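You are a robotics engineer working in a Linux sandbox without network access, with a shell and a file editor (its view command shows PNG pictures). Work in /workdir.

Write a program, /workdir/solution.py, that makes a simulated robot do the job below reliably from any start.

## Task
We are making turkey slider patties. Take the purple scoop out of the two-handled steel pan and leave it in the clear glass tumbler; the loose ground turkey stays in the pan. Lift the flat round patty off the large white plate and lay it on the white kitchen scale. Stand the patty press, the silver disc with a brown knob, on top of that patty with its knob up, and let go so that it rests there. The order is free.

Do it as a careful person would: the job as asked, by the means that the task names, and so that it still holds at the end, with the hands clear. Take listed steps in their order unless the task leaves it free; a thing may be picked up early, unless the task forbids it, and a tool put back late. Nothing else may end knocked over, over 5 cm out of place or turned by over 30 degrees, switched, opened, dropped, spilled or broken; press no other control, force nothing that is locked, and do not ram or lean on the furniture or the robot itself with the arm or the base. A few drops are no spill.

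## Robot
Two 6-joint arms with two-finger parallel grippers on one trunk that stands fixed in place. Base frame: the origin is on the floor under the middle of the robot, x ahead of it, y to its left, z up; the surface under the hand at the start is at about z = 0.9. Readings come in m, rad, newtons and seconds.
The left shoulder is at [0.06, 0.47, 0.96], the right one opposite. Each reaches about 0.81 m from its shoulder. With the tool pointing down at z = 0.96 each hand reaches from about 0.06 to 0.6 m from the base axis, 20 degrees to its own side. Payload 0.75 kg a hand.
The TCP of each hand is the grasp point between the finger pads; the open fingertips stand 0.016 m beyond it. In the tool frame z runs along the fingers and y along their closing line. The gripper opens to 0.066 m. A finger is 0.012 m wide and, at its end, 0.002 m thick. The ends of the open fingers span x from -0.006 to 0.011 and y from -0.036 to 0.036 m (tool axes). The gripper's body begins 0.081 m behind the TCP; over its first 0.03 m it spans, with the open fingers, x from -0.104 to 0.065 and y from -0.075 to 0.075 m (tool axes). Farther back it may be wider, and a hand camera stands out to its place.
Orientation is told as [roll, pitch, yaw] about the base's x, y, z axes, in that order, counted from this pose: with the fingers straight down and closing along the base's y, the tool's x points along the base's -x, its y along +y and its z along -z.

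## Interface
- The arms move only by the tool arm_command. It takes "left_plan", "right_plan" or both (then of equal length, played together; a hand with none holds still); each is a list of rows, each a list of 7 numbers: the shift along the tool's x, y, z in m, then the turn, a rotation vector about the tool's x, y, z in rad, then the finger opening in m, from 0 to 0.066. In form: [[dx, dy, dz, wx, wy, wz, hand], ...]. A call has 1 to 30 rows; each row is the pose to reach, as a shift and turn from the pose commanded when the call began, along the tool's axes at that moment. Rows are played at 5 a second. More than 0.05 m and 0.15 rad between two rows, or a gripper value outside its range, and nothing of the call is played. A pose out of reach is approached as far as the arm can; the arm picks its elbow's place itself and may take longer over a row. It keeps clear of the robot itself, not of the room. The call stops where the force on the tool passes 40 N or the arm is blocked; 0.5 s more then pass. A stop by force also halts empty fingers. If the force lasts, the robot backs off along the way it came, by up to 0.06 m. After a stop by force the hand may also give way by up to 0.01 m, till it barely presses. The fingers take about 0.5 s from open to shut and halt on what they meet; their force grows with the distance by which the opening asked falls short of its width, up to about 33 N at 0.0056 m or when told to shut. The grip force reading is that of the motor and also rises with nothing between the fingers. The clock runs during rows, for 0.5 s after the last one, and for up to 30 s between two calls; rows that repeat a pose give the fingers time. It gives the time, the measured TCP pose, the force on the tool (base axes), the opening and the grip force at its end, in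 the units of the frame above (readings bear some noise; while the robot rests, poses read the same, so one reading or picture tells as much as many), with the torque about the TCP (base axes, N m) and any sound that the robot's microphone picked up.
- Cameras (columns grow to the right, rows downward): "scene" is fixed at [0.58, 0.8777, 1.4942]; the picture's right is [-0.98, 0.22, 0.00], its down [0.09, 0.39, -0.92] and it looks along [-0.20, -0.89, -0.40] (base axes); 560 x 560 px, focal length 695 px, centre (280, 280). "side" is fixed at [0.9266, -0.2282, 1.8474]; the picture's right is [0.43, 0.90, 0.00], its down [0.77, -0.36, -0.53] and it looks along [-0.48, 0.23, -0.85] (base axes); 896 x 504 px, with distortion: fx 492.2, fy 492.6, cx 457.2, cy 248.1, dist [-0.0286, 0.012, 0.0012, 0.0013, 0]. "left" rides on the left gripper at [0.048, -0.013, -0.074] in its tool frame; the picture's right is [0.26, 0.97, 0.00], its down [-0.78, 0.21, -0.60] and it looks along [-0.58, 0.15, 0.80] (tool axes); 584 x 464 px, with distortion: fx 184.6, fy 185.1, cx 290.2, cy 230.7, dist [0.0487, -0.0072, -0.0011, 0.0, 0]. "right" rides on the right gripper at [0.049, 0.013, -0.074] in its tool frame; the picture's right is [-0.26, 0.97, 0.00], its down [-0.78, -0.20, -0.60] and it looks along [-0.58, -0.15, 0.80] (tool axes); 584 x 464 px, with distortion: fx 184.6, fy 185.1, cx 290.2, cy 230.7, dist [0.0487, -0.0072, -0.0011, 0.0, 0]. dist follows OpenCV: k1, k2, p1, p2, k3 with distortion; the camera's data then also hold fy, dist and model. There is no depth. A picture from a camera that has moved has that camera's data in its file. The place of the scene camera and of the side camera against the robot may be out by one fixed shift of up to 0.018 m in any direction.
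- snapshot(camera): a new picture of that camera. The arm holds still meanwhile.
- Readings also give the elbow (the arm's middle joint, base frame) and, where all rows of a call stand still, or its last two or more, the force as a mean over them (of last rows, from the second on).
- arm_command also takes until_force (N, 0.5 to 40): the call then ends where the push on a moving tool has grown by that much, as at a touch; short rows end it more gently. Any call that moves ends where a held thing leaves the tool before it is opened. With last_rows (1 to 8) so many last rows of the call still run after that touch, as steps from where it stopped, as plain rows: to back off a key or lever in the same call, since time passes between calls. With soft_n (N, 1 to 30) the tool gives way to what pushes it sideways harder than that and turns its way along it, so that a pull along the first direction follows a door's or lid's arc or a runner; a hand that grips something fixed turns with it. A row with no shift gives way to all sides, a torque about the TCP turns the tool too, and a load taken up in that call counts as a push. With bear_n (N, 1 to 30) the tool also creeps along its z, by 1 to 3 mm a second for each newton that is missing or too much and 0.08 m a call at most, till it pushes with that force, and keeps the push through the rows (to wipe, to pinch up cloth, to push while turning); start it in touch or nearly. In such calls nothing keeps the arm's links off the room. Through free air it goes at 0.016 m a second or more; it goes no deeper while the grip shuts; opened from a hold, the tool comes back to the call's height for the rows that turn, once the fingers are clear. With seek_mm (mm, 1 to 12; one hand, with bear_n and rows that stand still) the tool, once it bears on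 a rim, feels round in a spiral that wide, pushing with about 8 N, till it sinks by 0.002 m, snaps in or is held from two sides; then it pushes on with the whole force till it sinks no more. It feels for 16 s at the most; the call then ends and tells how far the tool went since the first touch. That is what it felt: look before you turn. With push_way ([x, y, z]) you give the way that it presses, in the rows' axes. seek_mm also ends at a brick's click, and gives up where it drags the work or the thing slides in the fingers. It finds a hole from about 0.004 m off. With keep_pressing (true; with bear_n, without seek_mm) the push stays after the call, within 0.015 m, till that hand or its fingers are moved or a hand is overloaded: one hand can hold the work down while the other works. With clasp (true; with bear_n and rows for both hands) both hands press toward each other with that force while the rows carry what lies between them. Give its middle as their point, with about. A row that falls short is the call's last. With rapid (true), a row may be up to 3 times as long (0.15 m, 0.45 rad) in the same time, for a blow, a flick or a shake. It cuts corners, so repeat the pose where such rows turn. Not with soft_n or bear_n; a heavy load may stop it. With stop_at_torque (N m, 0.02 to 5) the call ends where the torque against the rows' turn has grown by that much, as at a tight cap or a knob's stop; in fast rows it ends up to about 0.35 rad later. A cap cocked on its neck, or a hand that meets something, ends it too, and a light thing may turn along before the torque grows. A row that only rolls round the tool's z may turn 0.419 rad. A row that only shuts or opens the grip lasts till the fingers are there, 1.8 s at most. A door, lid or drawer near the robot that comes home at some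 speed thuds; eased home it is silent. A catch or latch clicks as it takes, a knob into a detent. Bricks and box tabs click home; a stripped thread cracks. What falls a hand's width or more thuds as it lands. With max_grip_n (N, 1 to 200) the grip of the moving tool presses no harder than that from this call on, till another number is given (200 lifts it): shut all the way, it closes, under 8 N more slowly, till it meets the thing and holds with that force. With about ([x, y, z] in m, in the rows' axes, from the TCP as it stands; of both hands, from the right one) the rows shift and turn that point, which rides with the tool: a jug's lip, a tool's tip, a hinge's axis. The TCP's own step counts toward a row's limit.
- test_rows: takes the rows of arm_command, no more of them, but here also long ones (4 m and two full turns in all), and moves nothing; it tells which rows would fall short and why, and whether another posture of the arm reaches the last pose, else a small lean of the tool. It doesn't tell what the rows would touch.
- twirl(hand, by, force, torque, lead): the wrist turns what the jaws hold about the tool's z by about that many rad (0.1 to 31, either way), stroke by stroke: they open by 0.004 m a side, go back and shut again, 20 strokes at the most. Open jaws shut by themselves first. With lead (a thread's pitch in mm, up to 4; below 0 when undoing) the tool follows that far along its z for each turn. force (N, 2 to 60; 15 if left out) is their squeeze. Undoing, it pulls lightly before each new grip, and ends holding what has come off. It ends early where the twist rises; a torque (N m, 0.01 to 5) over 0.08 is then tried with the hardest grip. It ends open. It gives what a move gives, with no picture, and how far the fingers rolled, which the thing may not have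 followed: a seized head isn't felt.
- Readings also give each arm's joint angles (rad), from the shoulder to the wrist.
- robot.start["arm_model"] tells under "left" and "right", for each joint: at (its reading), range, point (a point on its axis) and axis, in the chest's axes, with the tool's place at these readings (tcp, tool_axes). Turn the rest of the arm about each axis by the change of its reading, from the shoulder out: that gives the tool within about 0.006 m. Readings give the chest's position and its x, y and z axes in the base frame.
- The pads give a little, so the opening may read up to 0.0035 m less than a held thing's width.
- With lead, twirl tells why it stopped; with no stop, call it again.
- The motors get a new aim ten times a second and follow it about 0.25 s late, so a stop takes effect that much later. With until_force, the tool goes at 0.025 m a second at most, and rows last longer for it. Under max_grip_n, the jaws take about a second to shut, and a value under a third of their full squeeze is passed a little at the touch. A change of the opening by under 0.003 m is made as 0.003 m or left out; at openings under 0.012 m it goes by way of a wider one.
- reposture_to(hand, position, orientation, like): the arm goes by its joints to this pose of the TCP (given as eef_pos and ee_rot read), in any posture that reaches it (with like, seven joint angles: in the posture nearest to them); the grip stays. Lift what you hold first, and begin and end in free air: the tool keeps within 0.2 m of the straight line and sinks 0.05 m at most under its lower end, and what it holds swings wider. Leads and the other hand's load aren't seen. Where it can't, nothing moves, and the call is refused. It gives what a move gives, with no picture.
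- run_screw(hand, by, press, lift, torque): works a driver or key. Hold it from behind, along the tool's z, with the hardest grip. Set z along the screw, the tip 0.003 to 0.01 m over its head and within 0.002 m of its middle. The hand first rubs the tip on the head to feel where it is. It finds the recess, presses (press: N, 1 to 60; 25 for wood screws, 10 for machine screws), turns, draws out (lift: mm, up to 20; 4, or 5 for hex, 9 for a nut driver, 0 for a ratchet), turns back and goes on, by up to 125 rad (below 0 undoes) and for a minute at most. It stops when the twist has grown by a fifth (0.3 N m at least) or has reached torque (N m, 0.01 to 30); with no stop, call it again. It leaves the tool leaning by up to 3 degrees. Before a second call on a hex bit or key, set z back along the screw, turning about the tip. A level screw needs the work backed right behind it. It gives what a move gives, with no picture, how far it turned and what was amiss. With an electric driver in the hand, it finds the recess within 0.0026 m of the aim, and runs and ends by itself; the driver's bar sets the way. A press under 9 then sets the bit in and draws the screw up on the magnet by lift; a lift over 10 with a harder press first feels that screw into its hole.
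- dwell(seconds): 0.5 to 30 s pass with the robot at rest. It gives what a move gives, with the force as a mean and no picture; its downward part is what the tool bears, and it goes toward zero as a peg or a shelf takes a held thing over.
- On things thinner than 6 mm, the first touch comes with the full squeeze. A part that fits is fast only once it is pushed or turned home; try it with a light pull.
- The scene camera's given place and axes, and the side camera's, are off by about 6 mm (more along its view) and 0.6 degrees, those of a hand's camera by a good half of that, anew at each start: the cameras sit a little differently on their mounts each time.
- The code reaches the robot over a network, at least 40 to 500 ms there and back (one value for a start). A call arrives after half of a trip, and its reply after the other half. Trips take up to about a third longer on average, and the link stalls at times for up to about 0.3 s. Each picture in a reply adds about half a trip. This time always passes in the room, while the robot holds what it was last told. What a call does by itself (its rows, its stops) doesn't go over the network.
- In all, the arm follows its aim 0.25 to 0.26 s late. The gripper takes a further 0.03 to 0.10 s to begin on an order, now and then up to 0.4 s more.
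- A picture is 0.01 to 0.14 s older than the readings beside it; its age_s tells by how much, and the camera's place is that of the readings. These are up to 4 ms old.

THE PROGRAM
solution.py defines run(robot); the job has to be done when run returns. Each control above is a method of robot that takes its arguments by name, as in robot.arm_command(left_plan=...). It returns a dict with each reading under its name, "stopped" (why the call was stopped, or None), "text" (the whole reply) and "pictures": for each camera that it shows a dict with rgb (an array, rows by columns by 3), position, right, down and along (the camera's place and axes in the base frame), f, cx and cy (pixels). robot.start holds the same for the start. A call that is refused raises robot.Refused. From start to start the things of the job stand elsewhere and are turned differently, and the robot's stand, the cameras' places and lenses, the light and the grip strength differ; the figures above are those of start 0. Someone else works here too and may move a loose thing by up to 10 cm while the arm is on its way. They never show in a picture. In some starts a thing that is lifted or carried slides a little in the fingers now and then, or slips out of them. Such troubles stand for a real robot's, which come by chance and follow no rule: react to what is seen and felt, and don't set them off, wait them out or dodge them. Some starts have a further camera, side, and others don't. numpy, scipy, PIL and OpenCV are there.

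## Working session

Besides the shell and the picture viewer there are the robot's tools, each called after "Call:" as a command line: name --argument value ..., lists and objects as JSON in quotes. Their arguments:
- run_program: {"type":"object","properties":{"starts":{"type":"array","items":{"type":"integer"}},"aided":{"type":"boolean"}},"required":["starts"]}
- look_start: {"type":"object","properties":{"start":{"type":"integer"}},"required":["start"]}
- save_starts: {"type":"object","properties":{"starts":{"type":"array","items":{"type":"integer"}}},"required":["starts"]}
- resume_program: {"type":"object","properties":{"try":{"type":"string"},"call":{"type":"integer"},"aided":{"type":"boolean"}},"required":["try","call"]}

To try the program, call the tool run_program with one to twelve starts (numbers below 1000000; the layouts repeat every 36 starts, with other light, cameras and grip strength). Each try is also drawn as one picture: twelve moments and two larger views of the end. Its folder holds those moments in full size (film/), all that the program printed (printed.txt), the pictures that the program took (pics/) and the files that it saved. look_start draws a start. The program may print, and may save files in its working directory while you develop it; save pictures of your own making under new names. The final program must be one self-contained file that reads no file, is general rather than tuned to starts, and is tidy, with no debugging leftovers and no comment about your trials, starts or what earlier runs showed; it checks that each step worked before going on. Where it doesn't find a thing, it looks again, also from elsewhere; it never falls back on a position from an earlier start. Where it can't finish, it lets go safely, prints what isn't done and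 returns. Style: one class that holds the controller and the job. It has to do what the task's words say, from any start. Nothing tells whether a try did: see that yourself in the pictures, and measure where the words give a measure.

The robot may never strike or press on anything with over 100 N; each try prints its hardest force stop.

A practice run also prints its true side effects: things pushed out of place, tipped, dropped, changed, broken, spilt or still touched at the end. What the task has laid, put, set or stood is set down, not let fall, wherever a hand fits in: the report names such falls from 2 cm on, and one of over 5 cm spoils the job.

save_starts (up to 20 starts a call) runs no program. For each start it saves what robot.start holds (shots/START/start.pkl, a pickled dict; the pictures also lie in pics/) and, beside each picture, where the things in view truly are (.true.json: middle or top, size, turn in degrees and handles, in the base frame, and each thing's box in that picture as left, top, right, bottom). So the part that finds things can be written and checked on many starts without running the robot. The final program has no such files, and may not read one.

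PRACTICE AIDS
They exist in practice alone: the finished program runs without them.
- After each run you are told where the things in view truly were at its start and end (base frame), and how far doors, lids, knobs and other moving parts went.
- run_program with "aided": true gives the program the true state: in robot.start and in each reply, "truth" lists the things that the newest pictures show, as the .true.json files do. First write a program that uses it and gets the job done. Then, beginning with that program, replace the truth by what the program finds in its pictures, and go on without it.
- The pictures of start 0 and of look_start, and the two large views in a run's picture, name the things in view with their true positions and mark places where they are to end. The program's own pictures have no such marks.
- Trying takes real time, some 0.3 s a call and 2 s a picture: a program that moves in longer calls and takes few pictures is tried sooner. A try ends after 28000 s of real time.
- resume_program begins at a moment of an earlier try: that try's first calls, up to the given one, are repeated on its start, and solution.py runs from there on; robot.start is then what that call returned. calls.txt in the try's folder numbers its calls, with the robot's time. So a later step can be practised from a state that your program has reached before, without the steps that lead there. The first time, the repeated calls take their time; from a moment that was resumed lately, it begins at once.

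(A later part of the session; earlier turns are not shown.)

```bash
cd /workdir; cat src/g_job.py src/h_run.py
```

```text
    # Taking and leaving.

    def take(self, hand, name, opening, force=200):
        tool = self.pose(hand)
        self.held[hand] = SimpleNamespace(name=name, pose=inverse(tool) @ self.things.pop(name), source=tool)
        self.softly(self.grip, hand, opening, force)

    def release(self, hand, opening=OPEN):
        load = self.held.pop(hand)
        self.things[load.name] = self.pose(hand) @ load.pose
        self.grip(hand, opening)

    def holds(self, hand):
        """Whether the load is between the fingers: soft meat by its colour there, anything else by its width."""
        name = self.held[hand].name
        if name != "patty":
            return GRIP_WIDTHS[name][0] < self.gap(hand) < GRIP_WIDTHS[name][1]
        view = self.look(hand)
        probes = apply(self.pose(hand), level_grid((-0.018, 0), (0.004, 0.008), 0.002, 0.002))
        return np.nanmedian(sample(view.rgb[..., 0] - view.rgb[..., 2], project(view, probes))) > 0.2

    def check_hold(self, hand):
        if not self.holds(hand):
            raise RuntimeError(f"the {self.held[hand].name} is not in the {hand} hand")

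    def back_off(self, hand, way=0.06):
        pose = self.pose(hand)
        self.glide(hand, pose @ frame([0, 0, -way]), 0.01, free=False)

    # The patty.

    def on_scale(self, point, within):
        return np.linalg.norm((apply(inverse(self.landmark("scale")), point) - WEIGHING_PAN)[:2]) < within

    def patty_grasp(self, hand, outline, spins):
        """Fingertips just over the ground on both sides of the patty's narrowest width: the pose and that width."""
        middle, options = centroid(outline), []
        for spin, tilt in product(spins, (0.0, 0.12, 0.25)):
            axes = tool_axes(bearing(hand, middle) + spin, tilt)
            across = (outline - middle) @ axes[:, 1]
            at = (middle + axes[:, 1] * (across.max() + across.min()) / 2) * [1, 1, 0]
            tips = max(self.ground(at + side * axes[:, 1] * OPEN / 2) for side in (-1, 1)) + 0.002
            options.append((frame(at + tips * UP, axes) @ frame([-0.001, 0, -FINGERTIP]), np.ptp(across),
                            -50 * np.ptp(across) - 0.1 * abs(spin) - 8 * tilt))
        paths = [[shifted(pose, 0.075 * UP), pose] for pose, _, _ in options]
        index = self.choose(hand, paths, [merit for _, _, merit in options], OPEN, ("patty", "plate", "scale", "arm"), -0.002)[1]
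        if index is None:
            raise RuntimeError("the patty is out of reach")
        return options[index][:2]

    def softly(self, move, *arguments):
        """The gripper takes yielding meat for a lost load and stops; go on, since the pictures tell the truth."""
        for _ in range(3):
            try:
                return move(*arguments)
            except RuntimeError as trouble:
                if "left the tool" not in str(trouble):
                    raise
        raise RuntimeError("the patty keeps sliding")

    def lay_patty(self):
        """True if the patty lies on the scale; else one try at laying it there."""
        if self.on_scale(self.things["press"][:3, 3], 0.05):
            return True
        middle = self.find("patty")[:3, 3]
        if self.on_scale(middle, 0.035):
            return True
        hand = self.nearer(middle)
        grasp = self.patty_grasp(hand, middle + circle(0.033, PATTY_MIDDLE, 16)[0], [0.0])[0]
        spins = np.arange(-1.6, 1.61, 0.1)
        for _ in range(2):
            self.travel(hand, shifted(grasp, 0.075 * UP))
            outline = self.spot_patty(self.look(hand), middle, 0.0)
            if outline is None or np.linalg.norm((centroid(outline) - middle)[:2]) > 0.015:
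                raise RuntimeError("the patty is no longer where it was")
            grasp, width = self.patty_grasp(hand, outline, spins)
            spins = [np.arctan2(-grasp[0, 1], grasp[1, 1]) - bearing(hand, middle)]
        self.things["patty"] = frame(centroid(outline))
        self.approach(hand, shifted(grasp, 0.024 * UP), 0.002)
        self.glide(hand, grasp, 0.004, free=False)
        self.take(hand, "patty", min(PATTY_SQUEEZE * width, 0.043), 12)
        for height, step in ((0.012, 0.003), (0.04, 0.005)):
            self.softly(self.glide, hand, shifted(grasp, height * UP), step, False)
        self.check_hold(hand)
        self.softly(lambda: self.travel(hand, shifted(self.patty_place(hand), 0.028 * UP), 0.005, level=True))
        self.check_hold(hand)
        place = self.patty_place(hand)
        self.softly(self.glide, hand, shifted(place, 0.02 * UP), 0.01)
        self.softly(self.glide, hand, place, 0.004, False)
        self.release(hand)
        self.back_off(hand, 0.05)
        return False

    def patty_place(self, hand):
        """The tool's pose that has the held patty just over the weighing pan, as level as the reach allows."""
        target, now, load = apply(self.landmark("scale"), WEIGHING_PAN), self.pose(hand), self.held[hand].pose
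        heading, poses, merits = np.arctan2(-now[0, 1], now[1, 1]), [], []
        for spin, tilt, short in product(np.arange(-1.6, 1.61, 0.2), np.arange(0, 0.91, 0.075), (0.0, 0.012)):
            axes = tool_axes(bearing(hand, target) + spin, tilt)
            lowest = 0.003 + FINGERTIP * np.cos(tilt) + 0.02 * np.sin(tilt)
            at = target - (axes @ load[:3, 3]) * [1, 1, 0] - short * flat(bearing(hand, target)) + lowest * UP
            poses.append(frame(at, axes))
            merits.append(-5 * tilt - 30 * short - 0.3 * abs(bearing(hand, target) + spin - heading))
        index = self.choose(hand, [[shifted(pose, 0.03 * UP), pose] for pose in poses], merits, OPEN, ("patty", "scale"))[1]
        if index is None:
            raise RuntimeError("the scale is out of reach")
        return poses[index]

    # The press.

    def at_knob(self, hand, base, hold):
        """The best pose of a hand that holds the press like this while it stands at a point: its score and the pose."""
        swings = np.arange(-1.6, 1.61, 0.2)
        poses = [frame(base, turn([0, 0, bearing(hand, base) + swing])) @ hold for swing in swings]
        paths = [[pose @ frame([0, 0, -0.06]), pose, shifted(pose, 0.035 * UP)] for pose in poses]
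        score, index = self.choose(hand, paths, -0.1 * np.abs(swings), OPEN, ("press", "arm"))
        return score, None if index is None else poses[index]

    def over_patty(self, hand, seat, hold, height):
        pose = self.at_knob(hand, apply(self.landmark("scale"), seat), hold)[1]
        if pose is None:
            raise RuntimeError("the patty is out of reach")
        return shifted(pose, height * UP)

    def press_on_patty(self):
        press, patty = self.things["press"][:3, 3], self.things["patty"][:3, 3]
        return np.linalg.norm((press - patty)[:2]) < 0.02 and self.on_scale(press, 0.05) and press[2] > self.table + SCALE_TOP + 0.006

    def stand_press(self):
        """True if the press stands on the patty; else one try at standing it there."""
        base = self.find("press")[:3, 3]
        if self.press_on_patty():
            return True
        if not self.on_scale(base, 0.09):
            self.find("patty")
        if not self.on_scale(self.things["patty"][:3, 3], 0.035):
            raise RuntimeError("the patty is not on the scale")
        seat = apply(inverse(self.landmark("scale")), self.things["patty"][:3, 3] + PATTY_HEIGHT * UP)
        holds = {tilt: frame(KNOB_MIDDLE * UP, tool_axes(0, tilt)) @ frame(-PAD) for tilt in np.arange(0, 1.21, 0.1)}
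        ends = (base, apply(self.landmark("scale"), seat))
        score, hand, tilt = max((min(self.at_knob(hand, end, holds[tilt])[0] for end in ends) - tilt, hand, tilt)
                                for hand, tilt in product(HANDS, holds))
        if not np.isfinite(score):
            raise RuntimeError("the press is out of reach")
        self.park(OTHER[hand])
        grasp = self.at_knob(hand, base, holds[tilt])[1]
        self.travel(hand, grasp @ frame([0, 0, -0.06]))
        score, seen = spot_rings([self.look(hand)], "press", base[2], base, (0.02, 0.02))
        if score < SEEN["press"]:
            raise RuntimeError("the press is no longer where it was")
        grasp = shifted(grasp, seen[:3, 3] - base)
        self.things["press"] = grasp @ inverse(holds[tilt])
        self.approach(hand, grasp)
        self.take(hand, "press", 0.0)
        self.check_hold(hand)
        hold = inverse(self.held[hand].pose)
        self.glide(hand, shifted(grasp, 0.03 * UP), 0.005, free=False)
        self.travel(hand, self.over_patty(hand, seat, hold, 0.025), 0.008, level=True)
        for camera in (hand, *self.fixed):
            self.look(camera)
        self.check_hold(hand)
        self.glide(hand, self.over_patty(hand, seat, hold, 0.012), 0.006)
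        self.glide(hand, self.over_patty(hand, seat, hold, 0.0), 0.003, free=False)
        self.release(hand)
        self.back_off(hand)
        return False

    # The scoop.

    def scoop_entry(self, hand, in_hand):
        """The best way for a hand to put the scoop that it holds like this into the tumbler: score and index."""
        tools = self.things["tumbler"] @ ENTRIES @ inverse(in_hand)
        paths = np.concatenate([tools, tools[:, 1:] @ frame([0, 0, -0.05])], 1)
        return self.choose(hand, paths, np.minimum(ENTRY_PLAY / 0.006, 1.2), SCOOP_OPENING, ("scoop", "arm"), 0.004)

    def scoop_pick(self):
        """The best hand and grasp for the scoop where it lies; best are those that also reach the tumbler."""
        scoop, options = self.things["scoop"], []
        for hand, inset in product(HANDS, (0.0, 0.008)):
            grasps = scoop_grasps((0.016, 0.035, 0.055), inset)
            paths = np.stack([scoop @ grasps @ frame([0, 0, -0.06]), scoop @ grasps], 1)
            for grasp, path in zip(grasps, paths):
                score = self.choose(hand, [path], -100 * inset, SCOOP_OPENING, ("scoop", "handles", "arm"), 0.002)[0]
                if np.isfinite(score):
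                    handed = -2 - 40 * apply(grasp, PAD)[2] - 2 * (1 - grasp[2, 2])
                    options.append((score + max(self.scoop_entry(hand, inverse(grasp))[0], handed), hand, grasp))
        if not options:
            raise RuntimeError("the scoop is out of reach")
        return max(options, key=lambda option: option[0])[1:]

    def sight_scoop(self, hand, below=0.0):
        """Measure with the other hand's camera how a hand holds the scoop; gives the pictures."""
        load = self.held[hand]
        target = apply(self.pose(hand) @ load.pose, [0, 0, 0.11]) - below * UP
        views = self.inspect(OTHER[hand], target, 0.22, ((0.6, 0.8, 0), (-0.6, 0.8, 0), (0, 0.5, 0)))
        views += [self.look(camera) for camera in self.fixed]
        self.check_hold(hand)
        sights = scoop_sights(views, hand)
        pose = fit_scoop(sights, [load.pose], 0.02, 0.4) if sights else None
        if pose is None:
            raise RuntimeError(f"the scoop is not to be seen in the {hand} hand")
        load.pose = pose
        return views

    def pick_scoop(self):
        hand, grasp = self.scoop_pick()
        self.park(OTHER[hand])
        self.grip(hand, SCOOP_OPENING)
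        self.travel(hand, self.things["scoop"] @ grasp @ frame([0, 0, -0.06]), skip=("handles",))
        self.approach_scoop(hand, grasp)
        scoop = self.things["scoop"]
        self.take(hand, "scoop", 0.0)
        self.check_hold(hand)
        self.glide(hand, shifted(self.pose(hand), 0.015 * UP + 0.04 * scoop[2, 2] * scoop[:3, 2]), 0.006, free=False)
        self.rise(hand, 0.02)
        self.check_hold(hand)
        return hand

    def approach_scoop(self, hand, grasp):
        sights = scoop_sights([self.look(hand)])
        pose = fit_scoop(sights, [self.things["scoop"]], 0.006, 0.03, (0.0,)) if sights else None
        if pose is None:
            raise RuntimeError("the scoop is no longer where it was")
        self.things["scoop"] = pose
        self.approach(hand, pose @ grasp)

    def meeting(self, giver):
        """Where the hands meet: the scoop's pose there, and the taker's grasp that goes on into the tumbler."""
        taker, tumbler = OTHER[giver], self.things["tumbler"][:3, 3]
        in_hand = self.held[giver].pose
        taken = apply(inverse(in_hand), PAD)[2]
        grasps = scoop_grasps([depth for depth in (0.016, 0.05, 0.06) if abs(depth - taken) > 0.03], 0.0)
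        entries = np.array([self.scoop_entry(taker, inverse(grasp))[0] for grasp in grasps])
        scoops = np.array([frame([x, y, self.table + z], tool_axes(heading, tilt, roll)) for x, y, z, heading, tilt, roll in product(
            tumbler[0] + np.array([-0.12, -0.06, 0.0]), (-0.08, 0.0, 0.08), (0.2, 0.26), np.arange(12) * np.pi / 6,
            (0.3, 0.7, 1.1), np.arange(8) * np.pi / 4)])
        giving = backward(giver, (scoops @ inverse(in_hand))[:, None] @ np.array([np.eye(4), frame([0, 0, -0.06])]))
        eases = self.ease(giver, giving)
        scoops, giving, eases = (values[np.isfinite(eases)] for values in (scoops, giving, eases))
        best = (-np.inf, None, None)
        for grasp, entry in zip(grasps, entries):
            between_hands = apart(moved(grasp, hand_balls(SCOOP_OPENING)), moved(inverse(in_hand), hand_balls(SCOOP_OPENING)))
            if between_hands < 0.008 or not np.isfinite(entry):
                continue
            taking = backward(taker, (scoops @ grasp)[:, None] @ np.array([frame([0, 0, -0.06]), np.eye(4)]))
            scores = entry + eases + self.ease(taker, taking) + min(between_hands / 0.02, 1) - 3 * scoops[:, 2, 3]
            for index in np.argsort(-scores)[:40]:
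                if scores[index] <= best[0]:
                    break
                if min(self.room(giver, giving[index], skip=("arm",)), self.room(taker, taking[index], skip=("arm",))) > 0.03 and \
                        apart(*(arm_balls(*arm, OPEN)[10:] for arm in ((giver, giving[index, 0]), (taker, taking[index, 1])))) > 0.025:
                    best = (scores[index], scoops[index], grasp)
        if best[1] is None:
            raise RuntimeError("the hands cannot pass the scoop on")
        return best[1:]

    def hand_over(self, giver):
        taker = OTHER[giver]
        self.travel(giver, self.meeting(giver)[0] @ inverse(self.held[giver].pose))
        self.sight_scoop(giver)
        self.park(taker)
        scoop, grasp = self.meeting(giver)
        self.travel(giver, scoop @ inverse(self.held[giver].pose))
        self.grip(taker, SCOOP_OPENING)
        self.travel(taker, self.pose(giver) @ self.held[giver].pose @ grasp @ frame([0, 0, -0.06]))
        self.check_hold(giver)
        self.things["scoop"] = self.pose(giver) @ self.held[giver].pose
        try:
            self.approach_scoop(taker, grasp)
            self.take(taker, "scoop", 0.0)
            self.check_hold(taker)
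        finally:
            self.things.pop("scoop", None)
        del self.held[giver]
        self.grip(giver, SCOOP_OPENING)
        self.back_off(giver)
        return taker

    def scoop_in_tumbler(self):
        bowl = apply(self.things["scoop"], BOWL[:, :3].mean(0)) - self.things["tumbler"][:3, 3]
        return np.linalg.norm(bowl[:2]) < 0.028 and bowl[2] < 0.065

    def move_scoop(self):
        """True if the scoop stands in the tumbler; else one try at putting it there."""
        self.find("tumbler")
        if not self.held:
            self.find("scoop")
            if self.scoop_in_tumbler():
                return True
        hand = next(iter(self.held), None) or self.pick_scoop()
        if self.scoop_entry(hand, self.held[hand].pose)[1] is None:
            hand = self.hand_over(hand)
        load = self.held[hand]
        for _ in range(2):
            index = self.scoop_entry(hand, load.pose)[1]
            if index is None:
                raise RuntimeError("the tumbler is out of reach")
            self.park(OTHER[hand])
            self.travel(hand, self.things["tumbler"] @ ENTRIES[index, 0] @ inverse(load.pose))
            tumbler = self.spot("tumbler", self.sight_scoop(hand, 0.05), self.things["tumbler"][:3, 3], 0.12)
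            if tumbler is None:
                raise RuntimeError("the tumbler is no longer where it was")
            self.things["tumbler"] = tumbler
            high, low = tumbler @ ENTRIES[index] @ inverse(load.pose)
            if distance(self.pose(hand), high)[0] < 0.03 and self.line(hand, high, low):
                break
        else:
            raise RuntimeError("the scoop does not get over the tumbler")
        bowl = frame(BOWL[:, :3].mean(0))
        entry = [between(*(tumbler @ ENTRIES[index] @ bowl), part) @ inverse(load.pose @ bowl) for part in np.linspace(0, 1, 21)]
        self.glide(hand, entry[0], 0.008)
        self.glide(hand, entry[3], 0.005)
        self.follow(hand, backward(hand, np.array(entry[4:])), free=False)
        self.release(hand, SCOOP_OPENING)
        self.back_off(hand, 0.05)
        self.rise(hand)
        return False

    # The whole job.

    def put_back(self, hand):
        """Set a load down where it was taken from."""
        source = self.held[hand].source
        self.softly(self.travel, hand, shifted(source, 0.03 * UP), 0.005, self.held[hand].name != "scoop", ("pan", "handles"))
        self.softly(self.glide, hand, source, 0.004, False)
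        self.release(hand)
        self.back_off(hand)

    def recover(self, keep=()):
        """After a mishap: give up a load that is gone, set down one that is still held, and get the hands clear."""
        for hand in HANDS:
            if hand in self.held and not self.holds(hand):
                self.release(hand)
            elif hand in self.held and self.held[hand].name not in keep:
                self.put_back(hand)
            self.rise(hand)

    def attempt(self, step, *arguments):
        try:
            return step(*arguments)
        except (RuntimeError, self.robot.Refused) as trouble:
            print(f"{step.__name__}: {trouble}")
            return None

    def persist(self, step):
        """Repeat a step until it is seen to be done; gives the number of tries that it took, or None."""
        for tries in range(TRIES):
            done = self.attempt(step)
            if done:
                return tries
            if done is None:
                self.attempt(self.recover, ("scoop",))
        self.attempt(self.recover)
        return None

    def run(self):
        """Take the steps in turn until all three stand checked without anything being touched in between."""
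        steps = {"the patty is not on the scale": self.lay_patty, "the press is not on the patty": self.stand_press,
                 "the scoop is not in the tumbler": self.move_scoop}
        tries, calm = dict.fromkeys(steps), 0
        if self.persist(self.begin) is not None:
            for lack in islice(cycle(steps), 3 * len(steps)):
                tries[lack] = self.persist(steps[lack])
                calm = {0: calm + 1, None: 0}.get(tries[lack], 1)
                if calm == len(steps):
                    break
        for hand in HANDS:
            if hand in self.held:
                self.attempt(self.release, hand)
            self.attempt(self.rise, hand)
            self.attempt(self.park, hand)
        lacks = [lack for lack, count in tries.items() if count is None]
        print("Not done: " + "; ".join(lacks) if lacks else "Done.")


def run(robot):
    Job(robot).run()
```

```bash
cd /workdir; cat dev/devjob.py dev/sol_full.py dev/lg.sh dev/sub.py dev/data.py dev/t_plan.py dev/sn.py
```

```text
import sys,pickle,time,functools,traceback; sys.path.insert(0,'/workdir/dev')
from built import *
import built
np.set_printoptions(precision=4,suppress=True,linewidth=220)
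NAMES={'press':'patty press','tumbler':'tumbler','scoop':'purple portion scoop','scale':'kitchen scale','plate':'white patty plate'}
class Counted:
    def __init__(s,r): s.r=r; s.calls=0; s.start=r.start; s.Refused=r.Refused
    def __getattr__(s,n):
        f=getattr(s.r,n)
        def g(**k): s.calls+=1; return f(**k)
        return g
class Dev(Job):
    def __init__(s,robot,resume=None,quiet=True):
        if quiet: sys.stdout=open('log.txt','w',buffering=1)
        pickle.dump(robot.start,open('start.pkl','wb')); s.truth={}; s.n=0; s.tag=''; s.nm=0
        robot=Counted(robot)
        if resume:
            s.__dict__.update(pickle.load(open('/workdir/runs/'+resume,'rb'))); s.robot=robot; robot.calls=s.calls
        else: super().__init__(robot)
    def mark(s,name,**more):
        s.more=more; s.calls=s.robot.calls; s.nm+=1; print('MARK',f'mark_{s.nm:02d}_{name}.pkl',s.robot.calls,'t',s.reply['time_s'])
        pickle.dump({k:v for k,v in s.__dict__.items() if k!='robot'},open(f'mark_{s.nm:02d}_{name}.pkl','wb'))
    def note(s,r):
        super().note(r); s.tr(r)
        if r.get('stopped'): print('   STOP',r['stopped'])
        if 'sound' in r.get('text',''): print('   SOUND',[l for l in r['text'].splitlines() if 'sound' in l])
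    def tr(s,r):
        for t in r.get('truth',[]):
            o=s.truth.get(t['name']); s.truth[t['name']]=t
            if o and 'centre' in t and 'ground' not in t['name'] and 'bun' not in t['name'] and np.linalg.norm(np.subtract(o['centre'],t['centre']))>0.004 and not any(l.name in t['name'] for l in s.held.values()):
                print('   MOVED',t['name'],o['centre'],'->',t['centre'],t.get('tilt'),'call',s.robot.calls,'tools',[s.pose(h)[:3,3].round(2) for h in HANDS])
    def look(s,name,tag=None):
        r=s.robot.snapshot(camera=name); s.tr(r); d=r['pictures'][name]
        v=s.take_in(new_view(name,d)); tag=tag or s.tag
        pickle.dump(dict(cam=name,pic=d,tag=tag,read={k:x for k,x in s.reply.items() if k not in('pictures','text','truth')},truth=dict(s.truth),eye=v.eye,hidden=np.packbits(v.hidden),state=s.state.copy(),things=dict(s.things),held=dict(s.held),q=dict(s.joints),tool={h:s.pose(h) for h in HANDS}),open(f'snap{s.n:03d}_{name}_{tag}.pkl','wb'))
        print(f'    look {s.n} {name} {v.found}'); s.n+=1
        return v
    def mine(s,n):
        if n=='patty': n=next((k for k in s.truth if 'patty' in k and 'plate' not in k and 'press' not in k),None)
        else: n=NAMES.get(n)
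        if n not in s.truth or 'kitchen scale' not in s.truth: return None
        k=s.truth['kitchen scale']
        return apply(s.landmark('scale')@inverse(frame([*k['centre'][:2],0.9],turn([0,0,np.radians(k['yaw'])]))),s.truth[n]['centre'])
    def cmp(s,n,pose):
        t=s.mine(n)
        if pose is None: return 'None'
        p=apply(pose,{'scoop':[-0.0065,0,0.082],'press':[0,0,0.0375],'tumbler':[0,0,0.046],'patty':[0,0,0.009]}.get(n,[0,0,0]))
        return f'{p} z{np.round(pose[:3,2],2)}'+('' if t is None else f' miss {np.round((p-t)*1e3,1)}')
    def spot(s,name,views,near,half):
        t=time.process_time(); p=super().spot(name,views,near,half); print(f'   spot {name} n={len(views)} half {half} -> {s.cmp(name,p)} ({time.process_time()-t:.1f}s)'); return p
    def show(s,h,tag,goal=None):
        p=s.pose(h); e='' if goal is None else f'err {np.round((p[:3,3]-goal[:3,3])*1e3,1)} {np.round(np.degrees(turn_vector(p[:3,:3]@goal[:3,:3].T)),1)}'
        print(f"   {tag:7s} {h[0]} t={s.reply['time_s']} {p[:3,3]} {e} gap {s.gap(h)} gf {s.reply[h+'_grip_force']} F {s.reply[h+'_force']} q {np.round(s.joints[h],2)}")
    def glide(s,h,goal,*a,**k):
        try: super().glide(h,goal,*a,**k)
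        finally: s.show(h,'glide',goal)
    def travel(s,h,goal,*a,**k):
        try: super().travel(h,goal,*a,**k)
        finally:
            if h in s.held or goal[2,3]<1.15: s.show(h,'travel',goal)
    def grip(s,h,*a,**k):
        try: super().grip(h,*a,**k)
        finally: s.show(h,'grip')
    def holds(s,h):
        r=super().holds(h); l=s.held[h]; print('   holds',h,l.name,r,s.gap(h),s.cmp(l.name,s.pose(h)@l.pose)); return r
    def sight_scoop(s,h,*k):
        a=s.held[h].pose; v=super().sight_scoop(h,*k); b=s.held[h].pose
        print('   in hand moved',np.round(np.array(distance(a,b))*[1e3,57.3],1),'bowl by',np.round(1e3*np.linalg.norm(apply(a,[0,0,.137])-apply(b,[0,0,.137])),1),s.cmp('scoop',s.pose(h)@b)); return v
    def attempt(s,step,*a):
        s.tag=step.__name__
        if step.__name__ in('begin','lay_patty','stand_press','move_scoop'): s.mark(step.__name__)
        print('STEP',step.__name__); r=super().attempt(step,*a); print('  ->',r); return r
    def jump(s,h,goal):
        q=s.solve(h,goal); assert q is not None,(goal,backward(h,goal)); s.follow(h,s.swing(h,s.posture(h),q))
def guarded(f):
    def g(robot):
        try: f(robot)
        except Exception: print(traceback.format_exc()); raise
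    return g
import sys; sys.path.insert(0,'/workdir/dev')
from devjob import *
@guarded
def run(robot):
    built.TRIES=3
    Dev(robot).run()
#!/bin/bash
grep -v -e '^    look' -e 'MOVED ground' -e 'MOVED slider' /workdir/runs/$1/log.txt | sed -e 's/ gf .* q \[/ q[/' -e 's/  */ /g' | cut -c1-${2:-170}
def sub(p,*pairs):
    s=open(p).read()
    for a,b in zip(pairs[::2],pairs[1::2]):
        assert s.count(a)==1,(p,a,s.count(a)); s=s.replace(a,b)
    open(p,'w').write(s)
def cut(p,a,b,new):
    s=open(p).read(); i=s.index(a); j=s.index(b,i) if b else len(s); open(p,'w').write(s[:i]+new+s[j:])
import sys,glob,pickle; sys.path.insert(0,'/workdir/dev')
from built import *
from mont import mont
np.set_printoptions(precision=4,suppress=True,linewidth=200)
def load(f):
    r=pickle.load(open(f,'rb')); v=new_view(r['cam'],r['pic']); v.eye=r['eye']; v.hidden=np.unpackbits(r['hidden'])[:v.hidden.size].reshape(v.hidden.shape)>0
    v.white[v.hidden]=v.shade[v.hidden]=np.nan; v.tools=r.get('tool'); v.tag=r['tag']; v.r=r; v.file=f; st=r['state']; v.table=st[SLOTS['table']][0]
    x,y,a=st[SLOTS['scale']]; T=r['truth']
    if 'kitchen scale' in T:
        v.tomine=frame([x,y,v.table],turn([0,0,a]))@inverse(frame([*T['kitchen scale']['centre'][:2],0.9],turn([0,0,np.radians(T['kitchen scale']['yaw'])])))
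    return v
def mine(v,n): return apply(v.tomine,v.r['truth'][n]['centre'])
def bgr(v): return np.ascontiguousarray(v.r['pic']['rgb'][...,::-1])
def cropat(v,p,size,im=None):
    uv=project(v,p); w=int(size*v.K[0,0]/np.linalg.norm(p-v.eye[:3,3]))
    return cv2.getRectSubPix(bgr(v) if im is None else im,(2*w,2*w),tuple(map(float,uv)))
from data import *
from replay import offline
import json,time
def world(s):
    st=pickle.load(open(f'shots/{s}/start.pkl','rb')); j=Job(SimpleNamespace(start=st)); T={}
    for f in glob.glob(f'shots/{s}/pics/*.true.json'):
        for t in json.load(open(f))['things']: T[t['name']]=t
    c=lambda n:np.array([*T[n]['centre'][:2],0.9]); j.unknown=0; j.landmarks={'plate','scale'}
    j.state[SLOTS['plate']][:2]=c('white patty plate')[:2]; j.state[SLOTS['scale']][:2]=c('kitchen scale')[:2] if 'kitchen scale' in T else c('white patty plate')[:2]+[-.08,.25]
    j.things=dict(tumbler=frame(c('tumbler')),press=frame(c('patty press')),pan=frame(c('purple portion scoop')+[.097,.073,0]),patty=frame(apply(j.landmark('scale'),WEIGHING_PAN)))
    j.things['handles']=j.things['pan']; j.things['scoop']=frame(T['purple portion scoop']['centre'],tool_axes(np.pi/4,0.628,np.pi))@frame([0.0065,0,-0.082]); return j
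def desc(g): return f"s{apply(g,PAD)[2]:.3f} lean{np.arccos(g[2,2]):.2f} y{np.round(g[:2,1]).astype(int)} x.z{g[2,0]:.1f}"
def edesc(j,h,g,i):
    e=ENTRIES[i]; q=backward(h,j.things['tumbler']@e[1]@g); return f"lean {np.arccos(-e[1,2,2]):.2f}/{np.arccos(-e[0,2,2]):.2f} play {ENTRY_PLAY[i]*1e3:.1f} q{np.round(q,1)}"
if __name__=='__main__':
  for s in map(int,sys.argv[1:]):
    try: j=world(s)
    except KeyError as e: print(s,'missing',e); continue
    t=time.time(); base=j.things['press'][:3,3]; seat=j.things['patty'][:3,3]+[0,0,0.018]
    pr=max((min(j.knob_grasp(h,p,tilt,('press','arm'))[0] for p in(base,seat))-tilt,h,tilt) for h,tilt in product(HANDS,np.arange(0,1.21,0.1))); t1=time.time()-t
    j.things['press']=frame(seat); h,g=j.scoop_pick(); sc,i=j.scoop_entry(h,inverse(g)); R=np.linalg.norm((j.things['tumbler'][:3,3]-SHOULDER['right'])[:2])
    print(s,f'press {pr[0]:.1f} {pr[1][0]} {pr[2]:.1f} ({t1:.1f}s) | R{R:.2f} {h[0]} {desc(g)} {sc:.1f}',edesc(j,h,g,i) if i is not None else '',f'({time.time()-t-t1:.1f}s)')
    if i is None:
        t=time.time(); j.held[h]=SimpleNamespace(name='scoop',pose=inverse(g)); del j.things['scoop']; S,g2=j.meeting(h); sc,i=j.scoop_entry(OTHER[h],inverse(g2))
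        print('      meet',np.round(S[:3,3],2),np.round(S[:3,2],1),np.round(backward(h,S@g),1),np.round(backward(OTHER[h],S@g2),1),desc(g2),f'{sc:.1f}',edesc(j,OTHER[h],g2,i),f'({time.time()-t:.1f}s)')
from data import *
run=sys.argv[1]; what=sys.argv[2]; size=float(sys.argv[3]); ims=[]
for n in sys.argv[4:]:
    v=load(glob.glob(f'runs/{run}*/snap{int(n):03d}_*.pkl')[0] if '_' not in run else glob.glob(f'runs/{run}/snap{int(n):03d}_*.pkl')[0])
    if what=='all': im=bgr(v)
    else:
        name={'press':'patty press','tumbler':'tumbler','scoop':'purple portion scoop','patty':'turkey patty'}[what]
        im=cropat(v,mine(v,name),size)
    im=cv2.resize(im,(int(400*im.shape[1]/im.shape[0]),400),interpolation=cv2.INTER_CUBIC) if what!='all' else cv2.resize(im,(504,400))
    cv2.putText(im,f'{n} {v.name}',(4,16),0,0.55,(0,255,0),1); ims.append(im)
k=3 if what=='all' else 4
while len(ims)%k: ims.append(ims[0]*0)
cv2.imwrite('pics/sn.png',np.vstack([np.hstack(ims[i:i+k]) for i in range(0,len(ims),k)]))
```

```bash
cd /workdir; ls runs/027_start6 | head -20; cat runs/027_start6/log.txt 2>/dev/null | cut -c1-700 | head -40; cat runs/027_start6/printed.txt | cut -c1-900 | head -40; cat solution.py
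```

```text
calls.txt
film
film.png
log.txt
pics
printed.txt
solution.py
start.pkl
-2.9 left hand would fall short: row 21 (row 21: joint 5 at its end (1 is at the shoulder); short by 0.004 m and 0.017 rad; no clear posture reaches the last pose from here; it does with the tool turned by [0.209, 0.105, 0.105] rad about the base axes)
-2.2 left hand would fall short: row 21 (row 21: joint 5 at its end (1 is at the shoulder); short by 0.004 m and 0.017 rad; no clear posture reaches the last pose from here; it does with the tool turned by [0.227, 0.087, 0.087] rad about the base axes)
-1.5 left hand would fall short: row 21 (row 21: joint 5 at its end (1 is at the shoulder); short by 0.004 m and 0.017 rad; no clear posture reaches the last pose from here; it does with the tool turned by [0.244, 0.087, 0.07] rad about the base axes)
-0.75 left hand would fall short: row 21 (row 21: joint 5 at its end (1 is at the shoulder); short by 0.004 m and 0.017 rad; no clear posture reaches the last pose from here; it does with the tool turned by [0.244, 0.087, 0.07] rad about the base axes)
0 left hand would fall short: row 21 (row 21: joint 5 at its end (1 is at the shoulder); short by 0.004 m and 0.017 rad; no clear posture reaches the last pose from here; it does with the tool turned by [0.244, 0.07, 0.07] rad about the base axes)
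0.75 left hand would fall short: row 21 (row 21: joint 5 at its end (1 is at the shoulder); short by 0.004 m and 0.017 rad; no clear posture reaches the last pose from here; it does with the tool turned by [-0.122, -0.157, -0.175] rad about the base axes)
1.5 left hand would fall short: row 21 (row 21: joint 5 at its end (1 is at the shoulder); short by 0.004 m and 0.017 rad; no clear posture reaches the last pose from here; it does with the tool turned by [0.07, -0.157, -0.192] rad about the base axes)
2.2 left hand would fall short: row 21 (row 21: joint 5 at its end (1 is at the shoulder); short by 0.004 m and 0.017 rad; no clear posture reaches the last pose from here; it does with the tool turned by [0.227, -0.087, -0.122] rad about the base axes)
2.9 left hand would fall short: row 21 (row 21: joint 5 at its end (1 is at the shoulder); short by 0.004 m and 0.017 rad; no clear posture reaches the last pose from here; it does with the tool turned by [0.262, 0.035, 0.017] rad about the base axes)
None ['stopped', 'text', 'time_s', 'left_eef_pos', 'left_ee_rot', 'left_force', 'left_wrist_torque', 'left_finger_gap', 'left_grip_force', 'left_joint angles', 'left_elbow', 'left hand out of reach, approached as far as the arm can', 'right_eef_pos', 'right_ee_rot', 'right_force', 'right_wrist_torque', 'right_finger_gap', 'right_grip_force', 'right_joint angles', 'right_elbow', "left joints allow a turn about the tool's z of", 'chest position', 'chest axes', 'truth', 'pictures']
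time_s: 46.3
left_eef_pos: [0.3717, 0.5247, 1.2903]
left_ee_rot: [0.403, 0.824, -0.958]
left_force: [7.0, -1.6, 2.1]
left_wrist_torque: [0.18, -0.19, -0.21]
left_finger_gap: 0.0559
left_grip_force: 0.1
left_joint angles: [0.3, 0.094, 0.0, 0.906, -1.101, 2.196, -1.503]
left_elbow: [0.1439, 0.4439, 1.2532]
left hand out of reach, approached as far as the arm can: row 11 (row 11: joint 5 at its end (1 is at the shoulder); short by 0.004 m and 0.017 rad)
right_eef_pos: [0.2646, -0.5473, 1.2102]
right_ee_rot: [0.0, -0.243, -0.297]
right_force: [2.7, -1.0, 2.1]
right_wrist_torque: [-0.07, 0.05, -0.05]
right_finger_gap: 0.0659
right_grip_force: 0.1
right_joint angles: [-0.38, -0.489, 0.0, 1.532, 0.021, 1.857, -0.075]
right_elbow: [-0.0218, -0.4372, 1.253]
left joints allow a turn about the tool's z of: [1.571, -4.538]
chest position: [0.0, 0.0, 0.9597]
chest axes: [[1.0, 0.0, 0.0], [0.0, 1.0, 0.0], [0.0, 0.0, 1.0]]
import sys; sys.path.insert(0,'/workdir/dev')
from devjob import *
@guarded
def run(robot):
    built.TRIES=3
    Dev(robot).run()
```

```bash
cd /workdir; dev/lg.sh 026_start27 200 | sed -n 1,140p
```

```text
MARK mark_01_begin.pkl 0 t 0.0
STEP begin
 spot pan n=16 half 0.6 -> [ 0.8073 -0.0998 0.9015] z[0. 0. 1.] (0.3s)
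 spot scoop n=16 half 0.6 -> [ 0.7113 -0.1695 0.9895] z[ 0.43 0.45 -0.78] miss [2. 2.4 4. ] (1.6s)
 spot tumbler n=16 half 0.6 -> [0.4403 0.0112 0.9475] z[0. 0. 1.] miss [-0.7 1.1 0. ] (1.1s)
 spot press n=16 half 0.6 -> [0.4103 0.1532 0.941 ] z[0. 0. 1.] miss [-0.2 1.9 2.5] (4.4s)
 spot patty n=16 half 0.6 -> [ 0.5034 -0.4281 0.9165] z[0. 0. 1.] miss [-1. -0.1 0. ] (0.4s)
 -> True
MARK mark_02_lay_patty.pkl 42 t 98.7
STEP lay_patty
 spot patty n=1 half 0.12 -> [ 0.5043 -0.4277 0.9164] z[0. 0. 1.] miss [-0.6 -0. 0. ] (0.0s)
 travel r t=114.1 [ 0.5074 -0.4262 1.0001] err [ 2.1 1.4 -0.3] [-0. -0.2 0. ] gap 0.066 q[ 0.12 0.32 1.35 -0.06 1.5 0.04]
 travel r t=115.9 [ 0.5052 -0.4242 0.9996] err [-0.5 1.3 -0.6] [-0.2 0.4 0.4] gap 0.066 q[ 0.13 0.31 1.35 -0.07 1.51 -0.07]
 glide r t=118.3 [ 0.505 -0.4249 0.9685] err [-0.6 0. -0.7] [0.1 0.2 0.2] gap 0.066 q[ 0.12 0.33 1.44 -0.06 1.41 -0.07]
 glide r t=120.1 [ 0.5058 -0.4254 0.9493] err [0.1 0.1 0.1] [-0.2 -0. -0.3] gap 0.066 q[ 0.13 0.34 1.48 -0.07 1.35 -0.06]
 glide r t=122.6 [ 0.5063 -0.4265 0.9282] err [ 0.6 -1.1 2.9] [-0.1 -0. -0.1] gap 0.066 q[ 0.12 0.36 1.52 -0.07 1.29 -0.06]
 STOP stopped in row 2 (right hand): the held thing left the tool; the commanded pose is now the measured one
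 grip r t=126.9 [ 0.5065 -0.4291 0.926 ] gap 0.0413 q[ 0.12 0.36 1.53 -0.07 1.28 -0.07]
 grip r t=128.3 [ 0.5066 -0.4291 0.9261] gap 0.0412 q[ 0.12 0.36 1.53 -0.07 1.28 -0.07]
 glide r t=130.2 [ 0.5058 -0.4256 0.9318] err [ 0.1 -0.2 -5.4] [-0.3 0.4 0.3] gap 0.0413 q[ 0.13 0.36 1.51 -0.07 1.31 -0.07]
 glide r t=132.6 [ 0.5059 -0.4264 0.9555] err [ 0.2 -1. -9.7] [-0.2 0.9 0.1] gap 0.0413 q[ 0.12 0.35 1.45 -0.07 1.39 -0.07]
 holds right patty True 0.0413 [ 0.5047 -0.4271 0.9535] z[0.02 0. 1. ] miss [-2.3 -1.8 9.4]
 travel r t=137.0 [ 0.4267 -0.1592 0.9656] err [-1.3 -0.6 -0.5] [0. 0.2 0.2] gap 0.0413 q[ 0.73 0.45 1.26 -0.06 1.47 0.63]
 holds right patty True 0.0413 [ 0.4253 -0.1596 0.9636] z[ 0. -0. 1.] miss [-2.4 -1.6 9.7]
 glide r t=138.8 [ 0.4264 -0.1592 0.9563] err [-1.7 -0.6 -1.7] [0.1 0.1 0.1] gap 0.0413 q[ 0.73 0.45 1.29 -0.06 1.43 0.63]
 glide r t=140.8 [ 0.4282 -0.1582 0.9386] err [0.1 0.4 0.6] [-0.3 -0.1 0.1] gap 0.0413 q[ 0.73 0.47 1.31 -0.07 1.39 0.63]
 grip r t=142.5 [ 0.4283 -0.1579 0.937 ] gap 0.066 q[ 0.73 0.47 1.32 -0.07 1.38 0.63]
 glide r t=144.5 [ 0.4301 -0.1561 0.9768] err [ 1.8 1.7 -10.2] [-0.9 0.8 -0.1] gap 0.066 q[ 0.73 0.47 1.18 -0.07 1.54 0.64]
 -> False
MARK mark_03_lay_patty.pkl 64 t 144.5
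STEP lay_patty
 spot patty n=1 half 0.12 -> [ 0.4273 -0.1569 0.928 ] z[0. 0. 1.] miss [-1.4 0.1 0. ] (0.0s)
 -> True
MARK mark_04_stand_press.pkl 67 t 148.2
STEP stand_press
 spot press n=3 half 0.12 -> [0.4113 0.1522 0.9388] z[0. 0. 1.] miss [0.5 0.8 0.5] (0.3s)
 spot patty n=1 half 0.12 -> [ 0.4268 -0.1575 0.9283] z[0. 0. 1.] miss [-1.5 0.1 0. ] (0.0s)
 travel l t=185.7 [0.3942 0.1983 1.0002] err [ 4.6 -0.5 5.3] [-0. -1.4 -0.3] gap 0.066 q[ 0.45 -0.09 2.21 1.32 0.61 -1.77]
 glide l t=188.5 [0.4056 0.1679 0.9757] err [ 1. -1.1 1. ] [-0.1 -0.4 0. ] gap 0.066 q[ 0.53 0.03 2.16 1.46 0.55 -1.88]
 glide l t=190.4 [0.4111 0.1538 0.963 ] err [ 1.1 -0.2 0.6] [ 0.2 -0.3 -0. ] gap 0.066 q[ 0.56 0.09 2.13 1.5 0.52 -1.91]
 grip l t=192.0 [0.411 0.1531 0.9628] gap 0.0395 q[ 0.56 0.09 2.13 1.5 0.52 -1.91]
 holds left press True 0.0395 [0.4103 0.1525 0.9386] z[-0. -0. 1.] miss [-2.8 0.1 0.5]
 glide l t=194.3 [0.4113 0.1545 0.9776] err [ 1.4 0.5 -14.8] [ 1. 1.5 -0.2] gap 0.0395 q[ 0.55 0.07 2.09 1.32 0.54 -1.7 ]
 travel l t=194.3 [0.4113 0.1545 0.9776] err [-16.4 311.4 -45.2] [ 0.7 1.8 -5.5] gap 0.0395 q[ 0.55 0.07 2.09 1.32 0.54 -1.7 ]
stand_press: the left arm has no clear way
 -> None
STEP recover
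 holds left press True 0.0395 [0.4098 0.1543 0.9535] z[ 0.03 -0.01 1. ] miss [-3.2 0.9 1.3]
 travel l t=195.7 [0.411 0.1532 0.9781] err [ -0. -0.6 -14.9] [ 0.9 1.5 -0.2] gap 0.0395 q[ 0.56 0.07 2.09 1.32 0.53 -1.7 ]
 glide l t=197.6 [0.4126 0.1529 0.9637] err [ 1.5 -0.9 0.7] [ 0.4 -0.3 -0.2] gap 0.0395 q[ 0.56 0.1 2.12 1.48 0.52 -1.9 ]
 grip l t=199.2 [0.4129 0.1534 0.9629] gap 0.066 q[ 0.56 0.1 2.12 1.5 0.52 -1.91]
 glide l t=201.7 [0.3929 0.1981 0.9974] err [ 1.6 -0.8 1.8] [-0.1 -0.3 -0.3] gap 0.066 q[ 0.46 -0.08 2.21 1.31 0.61 -1.76]
 -> None
MARK mark_05_stand_press.pkl 89 t 203.0
STEP stand_press
 spot press n=3 half 0.12 -> [0.4151 0.1528 0.9398] z[0. 0. 1.] miss [0.4 0.6 2.5] (0.4s)
 spot patty n=1 half 0.12 -> [ 0.4268 -0.1578 0.9273] z[0. 0. 1.] miss [-1.5 0. 0. ] (0.0s)
 travel l t=242.0 [0.3942 0.2004 0.9998] err [1.1 1.1 3.9] [ 0.1 -0.6 -0.2] gap 0.066 q[ 0.45 -0.09 2.21 1.3 0.62 -1.75]
 glide l t=244.8 [0.4072 0.1685 0.9759] err [-0.1 -1. 0.7] [ 0.5 -0.2 -0.1] gap 0.066 q[ 0.53 0.03 2.15 1.42 0.54 -1.84]
 glide l t=246.7 [0.4136 0.1562 0.961 ] err [-0.1 1.6 -2.5] [ 0.3 0.1 -0.1] gap 0.066 q[ 0.55 0.1 2.13 1.5 0.53 -1.91]
 grip l t=248.4 [0.4146 0.1555 0.961 ] gap 0.0397 q[ 0.55 0.1 2.12 1.5 0.52 -1.91]
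 holds left press True 0.0397 [0.4151 0.1531 0.9398] z[0. 0. 1.] miss [-1.7 0.9 2. ]
 glide l t=250.8 [0.4121 0.1545 0.9843] err [-1.6 -0.1 -9.1] [ 0.5 0.6 -0.8] gap 0.0388 q[ 0.55 0.05 2.08 1.32 0.55 -1.71]
 travel l t=250.8 [0.4121 0.1545 0.9843] err [-14.1 310. -35.1] [ 0.2 0.6 -5.7] gap 0.0388 q[ 0.55 0.05 2.08 1.32 0.55 -1.71]
stand_press: the left arm has no clear way
 -> None
STEP recover
 holds left press True 0.0388 [0.4123 0.1522 0.9632] z[ 0.01 -0. 1. ] miss [-1.4 -1. 1.4]
 travel l t=252.3 [0.415 0.1579 0.9847] err [ 1.4 1.7 -6.3] [ 0.5 0.6 -0.3] gap 0.0388 q[ 0.54 0.05 2.08 1.31 0.55 -1.7 ]
 glide l t=254.5 [0.4151 0.157 0.9615] err [1.4 0.8 0.6] [ 0.2 -0.5 0.3] gap 0.0388 q[ 0.55 0.1 2.13 1.5 0.52 -1.91]
 grip l t=256.1 [0.4149 0.1568 0.9607] gap 0.0658 q[ 0.55 0.1 2.13 1.5 0.52 -1.91]
 glide l t=258.4 [0.3914 0.1992 0.9943] err [-1.7 -3. 0.8] [-0.4 -0.6 -0.5] gap 0.0658 q[ 0.45 -0.09 2.23 1.34 0.61 -1.79]
 -> None
MARK mark_06_stand_press.pkl 112 t 259.7
STEP stand_press
 spot press n=3 half 0.12 -> [0.418 0.1558 0.9373] z[0. 0. 1.] miss [ 0.2 -0.2 0.5] (0.4s)
 spot patty n=1 half 0.12 -> [ 0.427 -0.1581 0.9268] z[0. 0. 1.] miss [-1.4 -0. 0. ] (0.0s)
 travel l t=298.8 [0.3989 0.2011 0.9925] err [ 3.3 -1. -0.9] [ 0.4 -0.5 0.2] gap 0.0658 q[ 0.45 -0.07 2.21 1.33 0.6 -1.77]
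 glide l t=301.6 [0.413 0.1723 0.977 ] err [1.9 0.2 5.2] [-0.2 -0.8 -0.1] gap 0.0658 q[ 0.51 0.04 2.15 1.45 0.55 -1.87]
 glide l t=303.7 [0.4199 0.1563 0.9612] err [ 2.3 -0.4 0.3] [-0. -0.5 -0.1] gap 0.0658 q[ 0.54 0.11 2.12 1.52 0.52 -1.93]
 grip l t=305.3 [0.4204 0.1557 0.9609] gap 0.038 q[ 0.54 0.11 2.11 1.53 0.52 -1.93]
 holds left press True 0.038 [0.4185 0.1552 0.937 ] z[0. 0. 1.] miss [-1.3 -1.7 -0.5]
 glide l t=307.7 [0.419 0.157 0.9793] err [ 1.4 0.4 -11.7] [ 0.8 1.2 -0.1] gap 0.0378 q[ 0.54 0.07 2.08 1.32 0.54 -1.7 ]
 travel l t=307.7 [0.419 0.157 0.9793] err [ -9.9 314.5 -42.7] [ 0.8 1.8 -4.4] gap 0.0378 q[ 0.54 0.07 2.08 1.32 0.54 -1.7 ]
stand_press: the left arm has no clear way
 -> None
STEP recover
 holds left press True 0.0378 [0.4164 0.1569 0.9554] z[ 0.03 -0.02 1. ] miss [-2.4 -2.1 -0.1]
 travel l t=309.1 [0.4209 0.1557 0.983 ] err [ 1. -0.6 -8.3] [ 0.8 0.6 -0.3] gap 0.0378 q[ 0.54 0.07 2.07 1.33 0.53 -1.72]
 glide l t=311.4 [0.4193 0.1568 0.9611] err [-0.5 0.5 -0.1] [-0. 0.1 0.3] gap 0.0378 q[ 0.54 0.11 2.12 1.53 0.52 -1.93]
 grip l t=313.0 [0.4192 0.1573 0.9602] gap 0.0658 q[ 0.54 0.11 2.12 1.53 0.52 -1.94]
 glide l t=315.5 [0.3994 0.2056 0.9912] err [ 2.6 3. -1.3] [ 0.1 -0.1 0.8] gap 0.0658 q[ 0.44 -0.08 2.23 1.35 0.6 -1.79]
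 -> None
STEP recover
 -> None
MARK mark_07_move_scoop.pkl 135 t 316.7
STEP move_scoop
 spot tumbler n=5 half 0.12 -> [0.4413 0.0102 0.9455] z[0. 0. 1.] miss [-0.8 0.6 0. ] (0.1s)
 spot scoop n=5 half 0.12 -> [ 0.7111 -0.1722 0.987 ] z[ 0.42 0.42 -0.8 ] miss [ 0.3 -0.5 3.4] (0.9s)
 grip r t=360.4 [ 0.6152 -0.2483 1.162 ] gap 0.056 q[ 0.4 0.4 0.86 -0.03 1.14 0. ]
 travel r t=362.9 [ 0.6481 -0.2303 1.0781] err [-0. 0. -1.9] [-0. 0.3 -0.4] gap 0.056 q[ 0.32 0.42 1.23 0.51 0.63 -0.46]
 glide r t=365.4 [ 0.6724 -0.2091 1.0547] err [-2.3 1.4 -3.2] [-0.5 0.2 -0. ] gap 0.056 q[ 0.34 0.54 1.1 0.47 0.63 -0.42]
 glide r t=367.2 [ 0.6898 -0.2001 1.0472] err [ 1.4 0.2 -0.4] [-0.1 -0.1 0.1] gap 0.056 q[ 0.35 0.63 0.99 0.46 0.64 -0.41]
 grip r t=368.9 [ 0.6905 -0.1995 1.0482] gap 0.0257 q[ 0.35 0.63 0.98 0.46 0.64 -0.41]
 holds right scoop True 0.0257 [ 0.7126 -0.1729 0.9879] z[ 0.42 0.43 -0.8 ] miss [ 0.8 -2.1 3.3]
 glide r t=371.5 [ 0.682 -0.2148 1.0864] err [ 5. -1.6 -2.6] [-0. -0.2 -0.4] gap 0.0257 q[ 0.33 0.57 0.97 0.43 0.72 -0.37]
 STOP stopped in row 6 (right hand): the held thing left the tool; the commanded pose is now the measured one
move_scoop: the right arm stopped: stopped in row 6 (right hand): the held thing left the tool; the commanded pose is now the measured one
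 -> None
STEP recover
 holds right scoop False 0.0 [ 0.693 -0.1917 1.0939] z[ 0.49 0.45 -0.75] miss [-26.8 -18.8 113.3]
 grip r t=377.0 [ 0.6663 -0.2215 1.1509] gap 0.066 q[ 0.32 0.47 0.97 0.43 0.73 -0.37]
 -> None
MARK mark_08_move_scoop.pkl 166 t 378.9
STEP move_scoop
 spot tumbler n=5 half 0.12 -> [0.4423 0.0112 0.9457] z[0. 0. 1.] miss [-0.1 1.7 0. ] (0.1s)
 spot scoop n=5 half 0.12 -> [ 0.7201 -0.1746 0.9844] z[ 0.52 0.38 -0.77] miss [ 0.1 -1.7 3.6] (0.7s)
 grip r t=423.3 [ 0.5624 -0.2801 1.2595] gap 0.056 q[ 0.38 0.11 1.06 -0.02 1.01 0. ]
 travel r t=429.4 [ 0.6465 -0.2342 1.064 ] err [ 1.6 -3.4 -3. ] [-0. 0.2 -0.5] gap 0.056 q[0.31 0.39 1.36 0.69 0.49 2.27]
 glide r t=432.0 [ 0.6722 -0.2115 1.0463] err [-0.3 0.3 -0.7] [-0.1 -0.1 -0.1] gap 0.056 q[0.34 0.52 1.21 0.63 0.5 2.34]
 glide r t=433.8 [ 0.6878 -0.2006 1.0398] err [ 1.6 -0.6 1.6] [0. 0.3 0. ] gap 0.056 q[0.35 0.6 1.1 0.58 0.53 2.39]
 grip r t=435.4 [ 0.6884 -0.2004 1.04 ] gap 0.0262 q[0.35 0.6 1.1 0.58 0.52 2.39]
 holds right scoop True 0.0262 [ 0.7202 -0.1755 0.9847] z[ 0.52 0.38 -0.77] miss [ 0.2 -2.5 3.9]
 glide r t=438.1 [ 0.6743 -0.2111 1.0704] err [ 1.7 0.9 -8.5] [-0.1 0.9 0. ] gap 0.0262 q[0.34 0.52 1.12 0.53 0.59 2.45]
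 holds right scoop True 0.0262 [ 0.6934 -0.1917 1.102 ] z[ 0.59 0.4 -0.7 ] miss [-0.6 -2.7 3.3]
 travel r t=446.2 [ 0.4142 -0.0198 1.1534] err [0.2 0.6 0.9] [ 0.2 -0.4 0.5] gap 0.0262 q[0.85 0.4 0.84 0.19 1.31 2.38]
 holds right scoop True 0.0262 [ 0.4309 -0.0067 1.0886] z[ 0.25 0.25 -0.94] miss [-0.4 -0.2 2.6]
 in hand moved [1.5 5.2] bowl by 2.1 [ 0.4307 -0.0054 1.0898] z[ 0.24 0.25 -0.94] miss [-0.6 1.1 3.7]
 spot tumbler n=5 half 0.12 -> [0.4413 0.0102 0.946 ] z[0. 0. 1.] miss [-1. 0.7 0. ] (0.1s)
 glide r t=464.8 [ 0.4125 -0.0234 1.155 ] err [-0.4 -0.8 3.3] [ 0.4 -0.3 0.2] gap 0.0262 q[0.86 0.36 0.91 0.15 1.25 2.48]
 glide r t=466.7 [ 0.4133 -0.0223 1.138 ] err [0.3 0.2 1.1] [ 0. 0.2 -0.3] gap 0.0262 q[0.86 0.35 0.98 0.15 1.2 2.48]
 MOVED purple portion scoop [0.42, -0.007, 0.986] -> [0.418, -0.01, 0.976] 54 call 207 tools [array([0.41, 0.06, 1.14]), array([ 0.41, -0.02, 1.05])]
 grip r t=472.7 [ 0.4123 -0.0191 1.0528] gap 0.0562 q[0.87 0.33 1.3 0.2 0.91 2.39]
 glide r t=474.8 [ 0.399 -0.0481 1.0934] err [-0.9 -0.1 1.6] [-0. -0.1 0.4] gap 0.0562 q[0.84 0.21 1.33 0.2 1. 2.38]
 -> False
MARK mark_09_move_scoop.pkl 208 t 474.8
STEP move_scoop
 spot tumbler n=5 half 0.12 -> [0.4413 0.0102 0.9459] z[0. 0. 1.] miss [-1.2 1. 0. ] (0.1s)
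 spot scoop n=5 half 0.12 -> [ 0.4242 -0.0089 0.9801] z[ 0.41 0.42 -0.81] miss [-1.3 -0.2 4. ] (0.9s)
 -> True
```

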